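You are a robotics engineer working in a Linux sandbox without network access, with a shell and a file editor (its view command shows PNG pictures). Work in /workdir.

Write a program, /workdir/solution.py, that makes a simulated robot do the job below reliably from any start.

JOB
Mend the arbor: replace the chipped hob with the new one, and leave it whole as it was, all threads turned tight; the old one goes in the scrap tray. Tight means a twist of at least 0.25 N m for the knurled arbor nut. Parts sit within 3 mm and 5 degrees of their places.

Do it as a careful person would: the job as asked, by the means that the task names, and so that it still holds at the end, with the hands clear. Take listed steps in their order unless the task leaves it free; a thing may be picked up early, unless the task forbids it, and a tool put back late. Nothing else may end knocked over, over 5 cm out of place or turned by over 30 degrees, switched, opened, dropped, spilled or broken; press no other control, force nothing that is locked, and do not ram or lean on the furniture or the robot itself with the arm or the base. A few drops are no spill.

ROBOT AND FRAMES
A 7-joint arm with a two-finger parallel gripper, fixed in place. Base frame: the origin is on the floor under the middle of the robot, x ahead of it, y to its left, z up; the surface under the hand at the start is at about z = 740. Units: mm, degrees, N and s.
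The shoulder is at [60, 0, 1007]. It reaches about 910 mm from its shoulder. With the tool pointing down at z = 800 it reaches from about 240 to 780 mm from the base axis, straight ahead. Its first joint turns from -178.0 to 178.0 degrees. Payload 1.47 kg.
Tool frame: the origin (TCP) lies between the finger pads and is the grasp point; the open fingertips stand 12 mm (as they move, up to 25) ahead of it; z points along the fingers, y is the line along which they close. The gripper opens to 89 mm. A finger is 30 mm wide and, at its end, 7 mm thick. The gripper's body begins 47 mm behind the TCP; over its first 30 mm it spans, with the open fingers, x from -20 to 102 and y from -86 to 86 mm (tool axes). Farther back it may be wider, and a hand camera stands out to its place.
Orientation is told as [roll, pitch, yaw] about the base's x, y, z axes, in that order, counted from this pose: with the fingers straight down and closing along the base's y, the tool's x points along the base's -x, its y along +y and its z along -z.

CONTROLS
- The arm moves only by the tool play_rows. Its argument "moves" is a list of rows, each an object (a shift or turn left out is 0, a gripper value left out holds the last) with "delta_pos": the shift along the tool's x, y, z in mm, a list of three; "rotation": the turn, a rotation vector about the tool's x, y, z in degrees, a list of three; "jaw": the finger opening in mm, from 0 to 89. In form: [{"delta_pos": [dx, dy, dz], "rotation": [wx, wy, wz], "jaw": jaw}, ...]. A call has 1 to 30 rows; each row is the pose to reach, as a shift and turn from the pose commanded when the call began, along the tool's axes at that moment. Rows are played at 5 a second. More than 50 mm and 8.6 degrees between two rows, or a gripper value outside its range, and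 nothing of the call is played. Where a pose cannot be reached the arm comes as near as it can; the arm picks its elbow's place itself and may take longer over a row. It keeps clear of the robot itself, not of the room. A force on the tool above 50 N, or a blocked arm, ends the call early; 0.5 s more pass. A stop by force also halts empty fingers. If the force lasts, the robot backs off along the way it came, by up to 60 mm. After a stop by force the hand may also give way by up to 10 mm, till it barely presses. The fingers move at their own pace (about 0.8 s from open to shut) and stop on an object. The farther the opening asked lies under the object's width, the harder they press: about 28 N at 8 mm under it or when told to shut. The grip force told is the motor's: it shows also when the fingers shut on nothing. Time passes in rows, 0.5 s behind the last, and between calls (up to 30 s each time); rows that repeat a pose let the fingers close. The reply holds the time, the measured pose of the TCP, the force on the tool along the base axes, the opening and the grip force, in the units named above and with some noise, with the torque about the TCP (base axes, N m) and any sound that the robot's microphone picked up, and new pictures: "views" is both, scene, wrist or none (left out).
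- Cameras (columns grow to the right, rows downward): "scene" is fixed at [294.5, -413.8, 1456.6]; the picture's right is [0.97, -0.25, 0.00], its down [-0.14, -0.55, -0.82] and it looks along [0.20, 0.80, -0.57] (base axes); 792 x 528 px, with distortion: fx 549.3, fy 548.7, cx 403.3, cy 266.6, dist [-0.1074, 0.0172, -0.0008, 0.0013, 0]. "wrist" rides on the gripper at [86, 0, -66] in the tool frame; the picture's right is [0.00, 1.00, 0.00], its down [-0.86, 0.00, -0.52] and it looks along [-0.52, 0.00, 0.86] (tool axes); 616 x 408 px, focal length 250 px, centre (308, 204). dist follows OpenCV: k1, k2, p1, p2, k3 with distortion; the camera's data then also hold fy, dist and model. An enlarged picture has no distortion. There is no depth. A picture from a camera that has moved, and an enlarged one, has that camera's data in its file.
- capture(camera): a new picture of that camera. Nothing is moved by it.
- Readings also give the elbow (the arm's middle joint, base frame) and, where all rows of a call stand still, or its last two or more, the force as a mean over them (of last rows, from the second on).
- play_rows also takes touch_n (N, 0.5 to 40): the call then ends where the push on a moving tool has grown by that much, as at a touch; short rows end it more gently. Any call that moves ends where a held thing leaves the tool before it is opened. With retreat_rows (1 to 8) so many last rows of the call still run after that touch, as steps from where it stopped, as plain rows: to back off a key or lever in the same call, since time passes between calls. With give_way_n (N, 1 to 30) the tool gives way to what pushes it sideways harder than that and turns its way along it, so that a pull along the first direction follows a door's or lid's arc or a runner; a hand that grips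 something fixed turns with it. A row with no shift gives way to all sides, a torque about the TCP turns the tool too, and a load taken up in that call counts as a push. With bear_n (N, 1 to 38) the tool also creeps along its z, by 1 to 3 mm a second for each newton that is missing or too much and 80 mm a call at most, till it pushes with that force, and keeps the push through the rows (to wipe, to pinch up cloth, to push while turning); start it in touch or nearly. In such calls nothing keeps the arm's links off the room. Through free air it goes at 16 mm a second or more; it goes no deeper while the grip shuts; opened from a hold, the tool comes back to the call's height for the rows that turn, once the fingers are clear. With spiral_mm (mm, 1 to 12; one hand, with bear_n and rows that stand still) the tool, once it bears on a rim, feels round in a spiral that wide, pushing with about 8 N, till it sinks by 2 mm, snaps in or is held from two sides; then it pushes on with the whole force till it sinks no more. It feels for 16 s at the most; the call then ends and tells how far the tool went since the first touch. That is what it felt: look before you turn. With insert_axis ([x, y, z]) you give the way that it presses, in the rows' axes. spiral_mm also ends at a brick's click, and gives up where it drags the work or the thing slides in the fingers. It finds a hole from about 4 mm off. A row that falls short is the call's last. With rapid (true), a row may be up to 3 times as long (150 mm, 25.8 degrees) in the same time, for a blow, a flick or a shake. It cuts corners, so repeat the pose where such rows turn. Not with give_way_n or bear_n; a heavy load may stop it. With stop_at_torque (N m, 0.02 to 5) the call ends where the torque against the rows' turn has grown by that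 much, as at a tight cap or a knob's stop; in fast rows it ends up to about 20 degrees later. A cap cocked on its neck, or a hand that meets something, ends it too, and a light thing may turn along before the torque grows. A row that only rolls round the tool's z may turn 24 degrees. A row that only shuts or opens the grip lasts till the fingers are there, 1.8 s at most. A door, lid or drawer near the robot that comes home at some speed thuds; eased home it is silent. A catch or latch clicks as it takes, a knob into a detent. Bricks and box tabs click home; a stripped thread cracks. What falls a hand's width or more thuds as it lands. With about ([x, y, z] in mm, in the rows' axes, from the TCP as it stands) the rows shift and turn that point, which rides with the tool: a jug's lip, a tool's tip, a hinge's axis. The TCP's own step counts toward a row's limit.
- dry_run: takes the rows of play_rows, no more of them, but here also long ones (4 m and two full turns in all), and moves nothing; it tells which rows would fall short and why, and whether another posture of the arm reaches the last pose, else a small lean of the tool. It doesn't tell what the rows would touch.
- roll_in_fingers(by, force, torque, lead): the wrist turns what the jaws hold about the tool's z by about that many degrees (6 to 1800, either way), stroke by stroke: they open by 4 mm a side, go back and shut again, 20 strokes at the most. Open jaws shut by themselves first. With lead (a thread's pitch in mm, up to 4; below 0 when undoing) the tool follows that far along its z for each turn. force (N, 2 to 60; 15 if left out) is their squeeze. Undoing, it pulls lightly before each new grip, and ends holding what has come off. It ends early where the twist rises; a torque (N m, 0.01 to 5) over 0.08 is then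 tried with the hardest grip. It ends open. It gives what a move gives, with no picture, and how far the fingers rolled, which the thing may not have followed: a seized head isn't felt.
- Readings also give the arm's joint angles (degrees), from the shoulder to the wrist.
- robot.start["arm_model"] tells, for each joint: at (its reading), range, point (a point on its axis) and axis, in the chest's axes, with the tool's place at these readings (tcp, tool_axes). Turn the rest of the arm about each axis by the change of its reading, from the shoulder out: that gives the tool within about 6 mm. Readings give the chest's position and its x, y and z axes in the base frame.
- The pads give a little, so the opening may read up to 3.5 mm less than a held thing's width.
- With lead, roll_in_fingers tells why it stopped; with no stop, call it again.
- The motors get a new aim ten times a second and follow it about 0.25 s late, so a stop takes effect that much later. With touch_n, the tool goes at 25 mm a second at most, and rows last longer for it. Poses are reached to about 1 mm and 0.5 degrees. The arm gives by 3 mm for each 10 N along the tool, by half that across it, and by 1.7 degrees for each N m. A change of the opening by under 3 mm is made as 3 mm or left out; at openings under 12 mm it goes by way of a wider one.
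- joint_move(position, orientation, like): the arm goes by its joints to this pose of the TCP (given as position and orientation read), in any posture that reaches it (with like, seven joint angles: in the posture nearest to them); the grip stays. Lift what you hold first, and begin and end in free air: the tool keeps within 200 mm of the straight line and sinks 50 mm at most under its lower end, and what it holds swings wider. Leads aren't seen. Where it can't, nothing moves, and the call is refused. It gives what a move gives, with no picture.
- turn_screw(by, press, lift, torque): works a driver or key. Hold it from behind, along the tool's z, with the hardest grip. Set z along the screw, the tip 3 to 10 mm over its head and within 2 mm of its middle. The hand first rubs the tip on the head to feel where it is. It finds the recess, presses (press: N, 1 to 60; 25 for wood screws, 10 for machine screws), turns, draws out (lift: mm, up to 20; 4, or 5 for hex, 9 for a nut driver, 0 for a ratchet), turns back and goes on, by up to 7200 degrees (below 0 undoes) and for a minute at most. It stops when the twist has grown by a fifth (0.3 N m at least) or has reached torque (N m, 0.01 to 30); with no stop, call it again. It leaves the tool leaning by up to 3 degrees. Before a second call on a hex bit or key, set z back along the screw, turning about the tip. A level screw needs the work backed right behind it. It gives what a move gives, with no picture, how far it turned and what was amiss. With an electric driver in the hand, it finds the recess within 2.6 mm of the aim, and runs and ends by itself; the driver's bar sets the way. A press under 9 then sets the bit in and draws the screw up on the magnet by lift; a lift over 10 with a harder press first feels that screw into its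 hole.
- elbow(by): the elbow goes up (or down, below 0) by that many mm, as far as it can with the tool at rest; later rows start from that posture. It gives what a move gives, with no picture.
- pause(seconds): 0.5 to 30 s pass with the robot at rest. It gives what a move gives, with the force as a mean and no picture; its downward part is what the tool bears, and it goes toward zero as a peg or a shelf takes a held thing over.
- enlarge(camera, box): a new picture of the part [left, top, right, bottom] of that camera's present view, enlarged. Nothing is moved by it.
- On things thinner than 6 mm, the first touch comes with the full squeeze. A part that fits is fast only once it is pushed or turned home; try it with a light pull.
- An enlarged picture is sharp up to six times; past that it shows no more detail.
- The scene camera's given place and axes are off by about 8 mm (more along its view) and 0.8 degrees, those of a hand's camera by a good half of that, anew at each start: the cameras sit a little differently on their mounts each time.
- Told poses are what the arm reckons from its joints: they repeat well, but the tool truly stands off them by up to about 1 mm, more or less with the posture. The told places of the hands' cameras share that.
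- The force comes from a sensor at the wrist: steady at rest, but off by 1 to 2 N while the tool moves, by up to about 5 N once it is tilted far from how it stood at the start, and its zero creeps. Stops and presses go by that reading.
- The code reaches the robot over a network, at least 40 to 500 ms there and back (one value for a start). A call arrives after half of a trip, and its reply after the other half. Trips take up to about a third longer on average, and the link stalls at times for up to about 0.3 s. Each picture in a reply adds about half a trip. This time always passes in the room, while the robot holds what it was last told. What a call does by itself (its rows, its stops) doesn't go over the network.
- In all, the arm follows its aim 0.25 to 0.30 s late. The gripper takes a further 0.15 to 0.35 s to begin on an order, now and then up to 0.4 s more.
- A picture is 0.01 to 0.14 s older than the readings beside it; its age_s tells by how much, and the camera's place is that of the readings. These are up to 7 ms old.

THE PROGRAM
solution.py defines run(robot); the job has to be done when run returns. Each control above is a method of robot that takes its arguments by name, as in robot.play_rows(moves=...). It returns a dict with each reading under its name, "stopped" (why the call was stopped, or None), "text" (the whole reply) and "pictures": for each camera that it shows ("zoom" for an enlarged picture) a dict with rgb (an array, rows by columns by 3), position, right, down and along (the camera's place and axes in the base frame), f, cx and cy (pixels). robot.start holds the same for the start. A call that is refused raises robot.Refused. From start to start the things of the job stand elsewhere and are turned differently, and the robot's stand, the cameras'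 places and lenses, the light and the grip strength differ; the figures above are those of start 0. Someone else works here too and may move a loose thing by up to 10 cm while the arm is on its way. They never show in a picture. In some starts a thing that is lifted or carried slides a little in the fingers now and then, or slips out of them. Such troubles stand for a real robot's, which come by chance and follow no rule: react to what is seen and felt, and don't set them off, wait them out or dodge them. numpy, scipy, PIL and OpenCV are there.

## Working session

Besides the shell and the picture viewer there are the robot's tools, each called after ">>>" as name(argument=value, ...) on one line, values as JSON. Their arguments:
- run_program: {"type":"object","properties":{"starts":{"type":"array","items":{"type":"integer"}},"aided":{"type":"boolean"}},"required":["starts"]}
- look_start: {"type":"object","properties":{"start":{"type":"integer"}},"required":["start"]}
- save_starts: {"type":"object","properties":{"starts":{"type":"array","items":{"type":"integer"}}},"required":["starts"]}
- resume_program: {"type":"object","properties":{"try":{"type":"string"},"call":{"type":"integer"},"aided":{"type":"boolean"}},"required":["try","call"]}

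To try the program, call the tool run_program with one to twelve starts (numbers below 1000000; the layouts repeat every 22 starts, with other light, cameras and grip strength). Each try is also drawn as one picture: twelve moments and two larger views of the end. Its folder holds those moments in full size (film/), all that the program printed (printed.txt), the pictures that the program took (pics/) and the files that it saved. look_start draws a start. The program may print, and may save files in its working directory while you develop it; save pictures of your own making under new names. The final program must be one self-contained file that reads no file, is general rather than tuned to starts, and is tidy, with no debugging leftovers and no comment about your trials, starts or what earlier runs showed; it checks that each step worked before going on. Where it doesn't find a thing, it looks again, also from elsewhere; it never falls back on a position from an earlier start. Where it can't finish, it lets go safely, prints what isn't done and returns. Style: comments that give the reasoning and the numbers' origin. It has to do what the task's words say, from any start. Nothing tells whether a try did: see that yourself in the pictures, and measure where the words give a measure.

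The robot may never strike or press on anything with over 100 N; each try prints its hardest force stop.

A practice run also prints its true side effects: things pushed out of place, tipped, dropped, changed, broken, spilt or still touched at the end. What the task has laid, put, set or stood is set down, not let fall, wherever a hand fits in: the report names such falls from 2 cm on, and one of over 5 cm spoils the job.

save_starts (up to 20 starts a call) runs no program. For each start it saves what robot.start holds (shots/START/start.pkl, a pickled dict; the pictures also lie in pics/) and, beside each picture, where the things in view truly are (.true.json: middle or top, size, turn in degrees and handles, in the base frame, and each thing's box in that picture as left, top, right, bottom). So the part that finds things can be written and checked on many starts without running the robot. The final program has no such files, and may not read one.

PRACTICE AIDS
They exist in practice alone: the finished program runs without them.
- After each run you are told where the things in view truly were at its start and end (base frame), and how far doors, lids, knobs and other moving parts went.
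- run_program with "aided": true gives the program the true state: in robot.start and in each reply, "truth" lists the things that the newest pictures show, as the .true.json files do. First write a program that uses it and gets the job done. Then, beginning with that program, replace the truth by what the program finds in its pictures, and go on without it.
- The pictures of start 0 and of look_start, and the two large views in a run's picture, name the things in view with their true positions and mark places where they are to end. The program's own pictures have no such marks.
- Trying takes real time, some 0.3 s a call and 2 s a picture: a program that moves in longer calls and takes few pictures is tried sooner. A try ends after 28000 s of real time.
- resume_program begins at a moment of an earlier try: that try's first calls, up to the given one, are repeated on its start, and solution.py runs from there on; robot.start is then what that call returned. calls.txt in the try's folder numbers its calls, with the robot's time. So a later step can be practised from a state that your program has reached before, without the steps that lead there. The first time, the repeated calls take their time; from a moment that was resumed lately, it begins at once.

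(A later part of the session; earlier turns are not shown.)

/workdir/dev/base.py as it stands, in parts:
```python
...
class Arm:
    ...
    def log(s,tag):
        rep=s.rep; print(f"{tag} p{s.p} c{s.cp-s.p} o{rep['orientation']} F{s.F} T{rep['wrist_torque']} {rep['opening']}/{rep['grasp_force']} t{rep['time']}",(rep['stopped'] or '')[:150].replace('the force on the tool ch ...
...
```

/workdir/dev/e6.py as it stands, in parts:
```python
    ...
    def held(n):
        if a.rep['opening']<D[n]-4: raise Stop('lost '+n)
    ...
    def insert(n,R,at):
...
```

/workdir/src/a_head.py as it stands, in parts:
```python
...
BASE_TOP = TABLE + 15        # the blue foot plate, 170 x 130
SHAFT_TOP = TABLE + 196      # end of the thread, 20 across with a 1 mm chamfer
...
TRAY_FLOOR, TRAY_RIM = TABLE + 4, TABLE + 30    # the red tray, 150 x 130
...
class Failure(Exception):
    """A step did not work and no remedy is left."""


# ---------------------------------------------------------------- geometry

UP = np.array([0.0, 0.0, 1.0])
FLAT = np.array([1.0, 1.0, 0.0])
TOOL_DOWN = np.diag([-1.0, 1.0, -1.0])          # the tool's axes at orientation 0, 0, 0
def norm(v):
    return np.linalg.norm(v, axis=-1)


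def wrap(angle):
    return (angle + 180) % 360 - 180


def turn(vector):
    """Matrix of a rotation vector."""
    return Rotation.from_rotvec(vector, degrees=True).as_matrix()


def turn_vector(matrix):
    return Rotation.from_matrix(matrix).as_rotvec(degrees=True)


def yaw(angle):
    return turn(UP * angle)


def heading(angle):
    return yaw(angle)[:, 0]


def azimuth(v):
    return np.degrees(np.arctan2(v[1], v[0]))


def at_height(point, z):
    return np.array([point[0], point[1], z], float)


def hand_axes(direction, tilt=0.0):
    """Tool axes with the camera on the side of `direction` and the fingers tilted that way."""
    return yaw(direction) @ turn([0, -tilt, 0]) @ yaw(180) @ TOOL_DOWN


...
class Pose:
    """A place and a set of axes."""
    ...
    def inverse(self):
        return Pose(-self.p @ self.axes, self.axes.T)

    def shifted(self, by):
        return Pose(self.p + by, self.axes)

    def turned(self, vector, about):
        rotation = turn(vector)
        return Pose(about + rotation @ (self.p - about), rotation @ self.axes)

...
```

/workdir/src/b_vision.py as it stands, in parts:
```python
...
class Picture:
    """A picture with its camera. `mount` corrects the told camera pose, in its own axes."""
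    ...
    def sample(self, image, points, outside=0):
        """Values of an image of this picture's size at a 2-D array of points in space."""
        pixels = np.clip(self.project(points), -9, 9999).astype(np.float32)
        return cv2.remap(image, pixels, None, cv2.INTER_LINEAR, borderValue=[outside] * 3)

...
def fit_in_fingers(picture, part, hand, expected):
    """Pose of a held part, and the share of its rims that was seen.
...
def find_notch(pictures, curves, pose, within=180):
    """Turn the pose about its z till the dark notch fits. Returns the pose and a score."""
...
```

```bash
cd /workdir && cat > src/d_arm.py <<'EOF'
# ---------------------------------------------------------------- the arm

SHOULDER = np.array([60.0, 0.0, 1007.0])
PADS = np.array([0.0, 0.0, 5.0])        # middle of the pads in the tool frame
STRETCH = 638.0                         # by the arm model, the wrist gets 649 from the shoulder
SAFE = SHAFT_TOP + 56                   # with the TCP this high, hand and load clear the arbor


def bearing(point):
    return azimuth(point - SHOULDER)


def distance(point):
    return norm((point - SHOULDER) * FLAT)


def wrist(hand):
    """Where the forearm ends: 247 behind the TCP and 76 to the side of the shoulder."""
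    along = hand.axes[:, 2]
    flange = hand.p - 247 * along
    outward = np.cross(np.cross(along, flange - SHOULDER), along)
    return flange - 76 * outward / norm(outward)


def overreach(hand):
    """How far the pose has to be drawn in before the arm reaches it with ease."""
    end = wrist(hand)
    return max(0.0, distance(end) - np.sqrt(max(STRETCH ** 2 - (end[2] - SHOULDER[2]) ** 2, 0)))


def to_polar(hand):
    """Bearing, distance, height, the fingers' swing from the vertical (two numbers), and spin.

    Moving these evenly takes the hand round the robot, not through it, and since the spin
    is nearly the last joint's angle with its sign reversed, that joint stays in its range."""
    axes = yaw(-bearing(hand.p)) @ hand.axes
    normal = np.cross(-UP, axes[:, 2])
    swing = normal / max(norm(normal), 1e-9) * np.degrees(np.arctan2(norm(normal), -axes[2, 2]))
    spin = azimuth(turn(-swing) @ axes[:, 0])
    return np.array([bearing(hand.p), distance(hand.p), hand.p[2], swing[0], swing[1], spin])


def from_polar(v):
    return Pose(at_height(SHOULDER + v[1] * heading(v[0]), v[2]), yaw(v[0]) @ turn([v[3], v[4], 0]) @ hand_axes(v[5]))


class Arm:
    """The robot's controls in terms of poses, and what the fingers hold."""

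    def __init__(self, robot):
        self.robot = robot
        self.read(robot.start)
        self.aim = self.pose             # the commanded pose, from which rows are counted
        self.rest = self.force, self.torque
        self.wide = Picture(robot.start["pictures"]["wrist"])
        self.lens = self.pose.inverse() @ self.wide.told
        self.mount = Pose([0, 0, 0])
        self.part = None
        self.held = None                 # that part's pose in the tool frame

    def read(self, reply):
        self.pose = Pose(reply["position"],
                         Rotation.from_euler("xyz", reply["orientation"], degrees=True).as_matrix() @ TOOL_DOWN)
        self.force = np.array(reply.get("mean force", reply["force"]))
        self.torque = np.array(reply["wrist_torque"])
        self.opening = reply["opening"]
        self.joints = reply["joint angles"]
        return reply.get("stopped")

    def play(self, rows, **options):
        """Play rows of (shift in base axes, turn in tool axes, opening or None).

        Returns whether a stop that the options ask for has ended the call."""
        moves = [{"delta_pos": (shift @ self.aim.axes).tolist(), "rotation": [float(angle) for angle in vector],
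                  **({} if jaw is None else {"jaw": float(jaw)})} for shift, vector, jaw in rows]
        stop = self.read(self.robot.play_rows(moves=moves, **options))
        wanted = bool(stop) and "asked" in stop
        if not stop:
            self.aim = Pose(self.aim.p + rows[-1][0], self.aim.axes @ turn(rows[-1][1]))
        elif wanted and "touch_n" in options:       # the aim stays on the rows' line, here upright
            self.aim = self.aim.at(self.pose.p[2])
        else:
            self.aim = self.pose
        self.check_load()
        if stop and not wanted:
            raise Mishap(f"the arm was stopped ({stop})")
        return wanted

    def check_load(self):
        # The pads give by 3.5 at most; empty jaws go on to 10 under the part's width.
        if self.part and self.opening < self.part.width - 5.5:
            self.part = None
            raise Mishap("it slipped out of the fingers")

    def path(self, start, goal, step):
        """Poses from start to goal, within the rows' limits of 50 mm and 8.6 degrees."""
        a, b = to_polar(start), to_polar(goal)
        a[5] = wrap(a[5] + self.joints[6]) - self.joints[6]
        if abs(wrap(b[5] - a[5])) < 30:
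            b[5] = a[5] + wrap(b[5] - a[5])
        change = np.abs(b - a)
        length = norm([np.radians(change[0]) * max(a[1], b[1]), change[1], change[2]])
        angle = np.hypot(abs(b[0] + b[5] - a[0] - a[5]), norm(change[3:5])) + change[0] * max(norm(a[3:5]), norm(b[3:5])) / 57
        count = int(max(length / step, angle / 8)) + 1
        return [from_polar(a + (b - a) * i / count) for i in range(1, count + 1)]

    def follow(self, poses, **options):
        # Twenty rows turn by under 180 degrees, so that their rotation vectors don't wrap.
        for i in range(0, len(poses), 20):
            rows = [(pose.p - self.aim.p, turn_vector(self.aim.axes.T @ pose.axes), None) for pose in poses[i:i + 20]]
            if self.play(rows, **options):
                return True
        return False

    def move(self, goal):
        """A short, slow move, with one more row to come to rest."""
        self.follow(self.path(self.aim, goal, 15) + [goal])

    def fly(self, goal):
        """A quick move through free air, drawn in wherever the arm is too short for it."""
        poses = [pose.shifted(-overreach(pose) * heading(bearing(pose.p))) for pose in self.path(self.aim, goal, 38)]
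        self.follow(poses + poses[-1:])
        error = self.pose.p - self.aim.p, turn_vector(self.pose.axes @ self.aim.axes.T)
        if norm(error[0]) > 5 or norm(error[1]) > 3:
            self.aim = self.pose
            raise Mishap("the arm fell short")
        # The commanded pose is never told, so the reckoned one is kept near the readings.
        self.aim = self.aim.turned(0.3 * error[1], self.aim.p).shifted(0.3 * error[0])

    def settle(self, goal):
        """Go to a pose close by, and take out most of the millimetre that the arm misses it by."""
        self.move(goal)
        if norm(goal.p - self.pose.p) > 0.6:
            self.move(self.aim.shifted(0.7 * (goal.p - self.pose.p)))
        self.rest = self.force, self.torque

    def feel(self, z, force):
        """Go straight up or down with the TCP to height z. False if something holds it before.

        The reading is off by up to 2 N in motion, so only a repeated stop counts."""
        load = self.force
        while True:
            before = self.pose.p[2]
            if not self.follow(self.path(self.aim, self.aim.at(z), 5), touch_n=force):
                return True
            if abs(self.pose.p[2] - before) < 1.5 or norm(self.force - load) > 2 * force:
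                return False

    def ease(self):
        """Give way to side forces and torques, by about the arm's own compliance."""
        force, torque = self.force - self.rest[0], self.torque - self.rest[1]
        self.move(self.aim.turned(1.7 * torque, self.aim.p).shifted(0.25 * force * FLAT))

    def roll(self, angle, rise=0.0, step=24, first=None, last=None, **options):
        """Turn about the fingers, clockwise from above. The jaws may be set before and after."""
        count = max(int(np.ceil(abs(angle) / step)), 1)
        rows = [(UP * rise * i / count, UP * angle * i / count, None) for i in range(1, count + 1)]
        if first is not None:
            rows.insert(0, (0 * UP, 0 * UP, first))
        if last is not None:
            rows.append((UP * rise, UP * angle, last))
        return self.play(rows, **options)

    def straighten(self):
        """Bring the arm, high over the bench, into its plain posture with no joint rolled.

        Left to itself it may drift into one from which it can't reach far."""
        direction = bearing(self.aim.p)
        goal = from_polar([direction, 480, 1080, 0, 0, 0])
        if self.aim.p[2] < 1070:
            self.follow([pose.shifted(-overreach(pose) * heading(direction))
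                         for pose in self.path(self.aim, self.aim.at(1080), 38)])
        angles = Rotation.from_matrix(goal.axes @ TOOL_DOWN).as_euler("xyz", degrees=True)
        stop = self.read(self.robot.joint_move(position=goal.p.tolist(), orientation=angles.tolist(),
                                               like=[float(direction), 10, 0, 100, 0, 70, 0]))
        self.aim = self.pose if stop else goal
        self.check_load()

    def set_jaws(self, opening):
        self.play([(0 * UP, 0 * UP, opening)])

    def close_on(self, part):
        # The jaws press hardest when asked for 8 or more under the width.
        self.set_jaws(part.width - 10)
        if abs(self.opening - part.width) > 4:
            raise Mishap("the fingers missed it")

    def grasp(self, part, pose):
        self.close_on(part)
        self.part, self.held = part, self.pose.inverse() @ pose
        self.held.p[1] = 0               # the jaws centre it

    def release(self):
        part, self.part = self.part, None
        self.set_jaws(part.width + 20)

    @property
    def load(self):
        return self.pose @ self.held

    @property
    def underside(self):
        return (self.load @ [0, 0, -self.part.height])[2]

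    def capture(self):
        return Picture(self.robot.capture(camera="wrist")["pictures"]["wrist"], self.mount)

    def zoom(self, point, radius):
        """An enlarged picture of a ball of that radius."""
        local = (self.pose @ self.lens @ self.mount).inverse() @ point
        middle = np.clip(self.wide.centre + self.wide.focal * local[:2] / local[2], 0, self.wide.size)
        half = self.wide.focal * radius / local[2] * self.wide.size / self.wide.size[1]
        box = np.r_[np.maximum(middle - half, 0), np.minimum(middle + half, self.wide.size)]
        return Picture(self.robot.enlarge(camera="wrist", box=[int(edge) for edge in box])["pictures"]["zoom"], self.mount)

    def measure_load(self):
        """See how the part sits in the fingers by now."""
        expected = self.load
        picture = self.zoom(expected @ [0, 0, -self.part.height / 4], 40)
        pose, share = fit_in_fingers(picture, self.part, self.pose, expected)
        if share < 0.4:
            return                       # no clear sight: the guarded moves have to tell
        # The camera is good to 1 mm and 1 degree here, no better than an undisturbed grip.
        if norm(turn_vector(pose.axes @ expected.axes.T)) < 2:
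            pose = Pose(pose.p, expected.axes)
        if norm(pose.p - expected.p) < 1.2:
            pose = pose.shifted((expected.p - pose.p) / 2)
        if self.part.keyed:
            turned, score = find_notch([picture], KEYWAY, pose, within=25)
            if score > 0.35:
                pose = turned
        self.held = self.pose.inverse() @ pose


EOF
python3 - <<'EOF'
import re
p='/workdir/src/a_head.py'; s=open(p).read()
s=s.replace('''    """A step did not work and no remedy is left."""
''','''    """A step did not work and no remedy is left."""


class Mishap(Failure):
    """A step went wrong in a way that a new look and another try may mend."""
''')
s=s.replace('''    def turned(self, vector, about):''','''    def at(self, z):
        return Pose(at_height(self.p, z), self.axes)

    def turned(self, vector, about):''')
open(p,'w').write(s)
EOF
cat > src/c_colour.py <<'EOF'
# ---------------------------------------------------------------- colours on the bench

CELL = 4.0
CELLS = np.stack(np.meshgrid(np.arange(-300, 1100, CELL), np.arange(-1000, 1000, CELL), [0.0], indexing="ij"), -1)[:, :, 0]


def tints(picture):
    """Logarithms of red and of blue over green, which don't depend on the brightness."""
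    smooth = cv2.GaussianBlur(picture.log, (0, 0), 0.8)
    return smooth[..., [0, 2]] - smooth[..., [1]]


def bench_tint(picture):
    """The green top's own tint: all colours are judged against it, to cancel the light's cast."""
    tint = tints(picture)
    greenish = (tint[..., 0] < -0.08) & (tint[..., 1] < 0) & (picture.log.mean(2) > 3.5)
    return np.median(tint[greenish], 0) if greenish.sum() > 500 else np.zeros(2)


def colour_map(picture, bench, colour, z):
    """Which cells of the level plane at height z show that colour."""
    red, blue = np.moveaxis(tints(picture) - bench, 2, 0)
    green = (np.abs(red) < 0.14) & (np.abs(blue) < 0.15)
    mask = {"green": green,
            "not green": ~green,
            "blue": (blue > 0.27) & (red < 0.15),
            "red": (red > 0.75) & (blue > -0.1),
            "gold": (red > 0.3) & (blue < -0.36)}[colour] & (picture.log.mean(2) > 3.2)
    return picture.sample(mask.astype(np.float32), CELLS + z * UP) > 0.5


def disc(diameter):
    return cv2.getStructuringElement(cv2.MORPH_ELLIPSE, (int(diameter / CELL) | 1,) * 2)


def room_map(mask):
    """For each cell, how far it is to the nearest one outside the mask; specks don't count."""
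    mask = cv2.morphologyEx(mask.astype(np.uint8), cv2.MORPH_CLOSE, disc(12))
    return cv2.distanceTransform(mask, cv2.DIST_L2, 5) * CELL


def map_values(values, points):
    index = np.clip(np.rint((points - CELLS[0, 0])[..., :2] / CELL).astype(int), 0, np.array(values.shape) - 1)
    return values[index[..., 0], index[..., 1]]


@dataclass
class Blob:
    centre: np.ndarray       # of the smallest rectangle round it
    short: float
    long: float
    area: float
    on_bench: float          # share of green in its surroundings


def blobs(picture, bench, colour, z):
    """Patches of a colour, taken to lie at height z."""
    mask = cv2.morphologyEx(colour_map(picture, bench, colour, z).astype(np.uint8), cv2.MORPH_CLOSE, disc(12))
    mask = cv2.morphologyEx(mask, cv2.MORPH_OPEN, disc(12))
    green = colour_map(picture, bench, "green", z)
    count, labels = cv2.connectedComponents(mask)
    found = []
    for label in range(1, count):
        patch = (labels == label).astype(np.uint8)
        centre, sides, _ = cv2.minAreaRect(CELLS[patch > 0][:, :2].astype(np.float32))
        around = cv2.dilate(patch, disc(80)) > cv2.dilate(patch, disc(24))
        found.append(Blob(at_height(centre, z), min(sides) + CELL, max(sides) + CELL, patch.sum() * CELL ** 2,
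                          green[around].mean() if around.any() else 0))
    return found


def arbor_candidates(picture, bench):
    """Places that look like the arbor's foot plate, the likeliest first.

    The leaflet's blue drawing lies on white, and blue furniture beyond the bench."""
    found = [b for b in blobs(picture, bench, "blue", BASE_TOP)
             if 5000 < b.area and b.long < 300 and b.on_bench > 0.3 and 300 < norm(b.centre[:2]) < 900]
    return [b.centre for b in sorted(found, key=lambda b: -b.area * b.on_bench)]


def tray_candidates(picture, bench):
    found = [b for b in blobs(picture, bench, "red", TRAY_RIM) if b.area > 5000 and b.long < 260 and b.on_bench > 0.2]
    return sorted(found, key=lambda b: -b.area)


EOF
cat > dev/t10.py <<'EOF'
import pickle,glob,time,sys,json
exec(''.join(open(f'src/{n}.py').read() for n in ('a_head','b_vision','c_colour')))
np.set_printoptions(precision=0,suppress=True,linewidth=200)
for s in range(40):
    st=pickle.load(open(f'shots/{s}/start.pkl','rb')); th={}
    for c in ('scene','wrist'):
        for t in json.load(open(f'shots/{s}/pics/000_{c}.true.json'))['things']: th[t['name']]=t
    T=th['scrap tray']; T=np.array((T.get('top') or T['centre'])[:2]); out=[]
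    for c in ('scene','wrist'):
        p=Picture(st['pictures'][c]); b=bench_tint(p); out.append([(int(norm(q.centre[:2]-T)),int(q.short),int(q.long),int(q.area/100)) for q in tray_candidates(p,b)])
    print(s,*out,end=' | ' if s%2==0 else '\n')
EOF
python3 dev/t10.py
```

```text
0 [(21, 145, 160, 213)] [(18, 132, 155, 188)] | 1 [(15, 135, 158, 197)] [(10, 143, 170, 218)]
2 [(23, 148, 171, 232)] [] | 3 [(33, 154, 170, 231)] [(14, 130, 162, 197)]
4 [(19, 133, 164, 201)] [(17, 146, 169, 221)] | 5 [(30, 135, 177, 160)] [(9, 148, 160, 215)]
6 [(46, 139, 158, 200)] [(6, 148, 151, 201)] | 7 [(25, 148, 154, 207)] [(24, 147, 154, 147)]
8 [(13, 140, 164, 212)] [(12, 148, 148, 204)] | 9 [(9, 142, 168, 212)] [(5, 136, 151, 188)]
10 [] [(10, 141, 151, 194)] | 11 [(31, 142, 161, 209)] [(9, 140, 161, 205)]
12 [(15, 143, 179, 228)] [(2, 140, 151, 190)] | 13 [(31, 144, 177, 213)] [(14, 137, 157, 196)]
14 [(25, 145, 174, 227)] [(7, 148, 149, 199)] | 15 [(7, 147, 164, 221)] [(8, 147, 154, 208)]
16 [(28, 142, 177, 227)] [(13, 148, 148, 200)] | 17 [(4, 141, 161, 211)] [(7, 146, 155, 202)]
18 [(30, 146, 160, 212)] [(8, 144, 167, 193)] | 19 [(22, 151, 166, 222)] [(26, 137, 163, 204)]
20 [(25, 148, 187, 249)] [(34, 140, 149, 174)] | 21 [(6, 142, 165, 215)] [(10, 140, 152, 196)]
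22 [(11, 182, 188, 267)] [(12, 138, 147, 186)] | 23 [(13, 143, 163, 210)] [(7, 147, 155, 209)]
24 [(12, 139, 174, 223)] [(5, 145, 152, 201)] | 25 [(45, 150, 162, 215)] [(7, 138, 153, 192)]
26 [(37, 148, 191, 245)] [(14, 141, 160, 194)] | 27 [(22, 152, 160, 219)] [(13, 143, 172, 210)]
28 [(30, 143, 177, 228)] [(12, 141, 165, 209)] | 29 [(18, 135, 184, 233)] [(4, 153, 158, 219)]
30 [(10, 145, 167, 224)] [(66, 50, 145, 63)] | 31 [(26, 139, 162, 210)] [(14, 128, 153, 189)]
32 [(14, 153, 172, 235)] [(2, 143, 151, 194)] | 33 [(19, 139, 182, 180)] [(22, 144, 167, 213)]
34 [(26, 143, 174, 196)] [(17, 143, 148, 192)] | 35 [(16, 155, 171, 230)] [(9, 133, 156, 192)]
36 [(13, 141, 165, 214)] [(5, 145, 153, 200)] | 37 [(17, 162, 164, 236)] [(2, 141, 154, 200)]
38 [(53, 133, 180, 216)] [(8, 152, 154, 211)] | 39 [(35, 141, 154, 199)] [(16, 137, 166, 207)]
```

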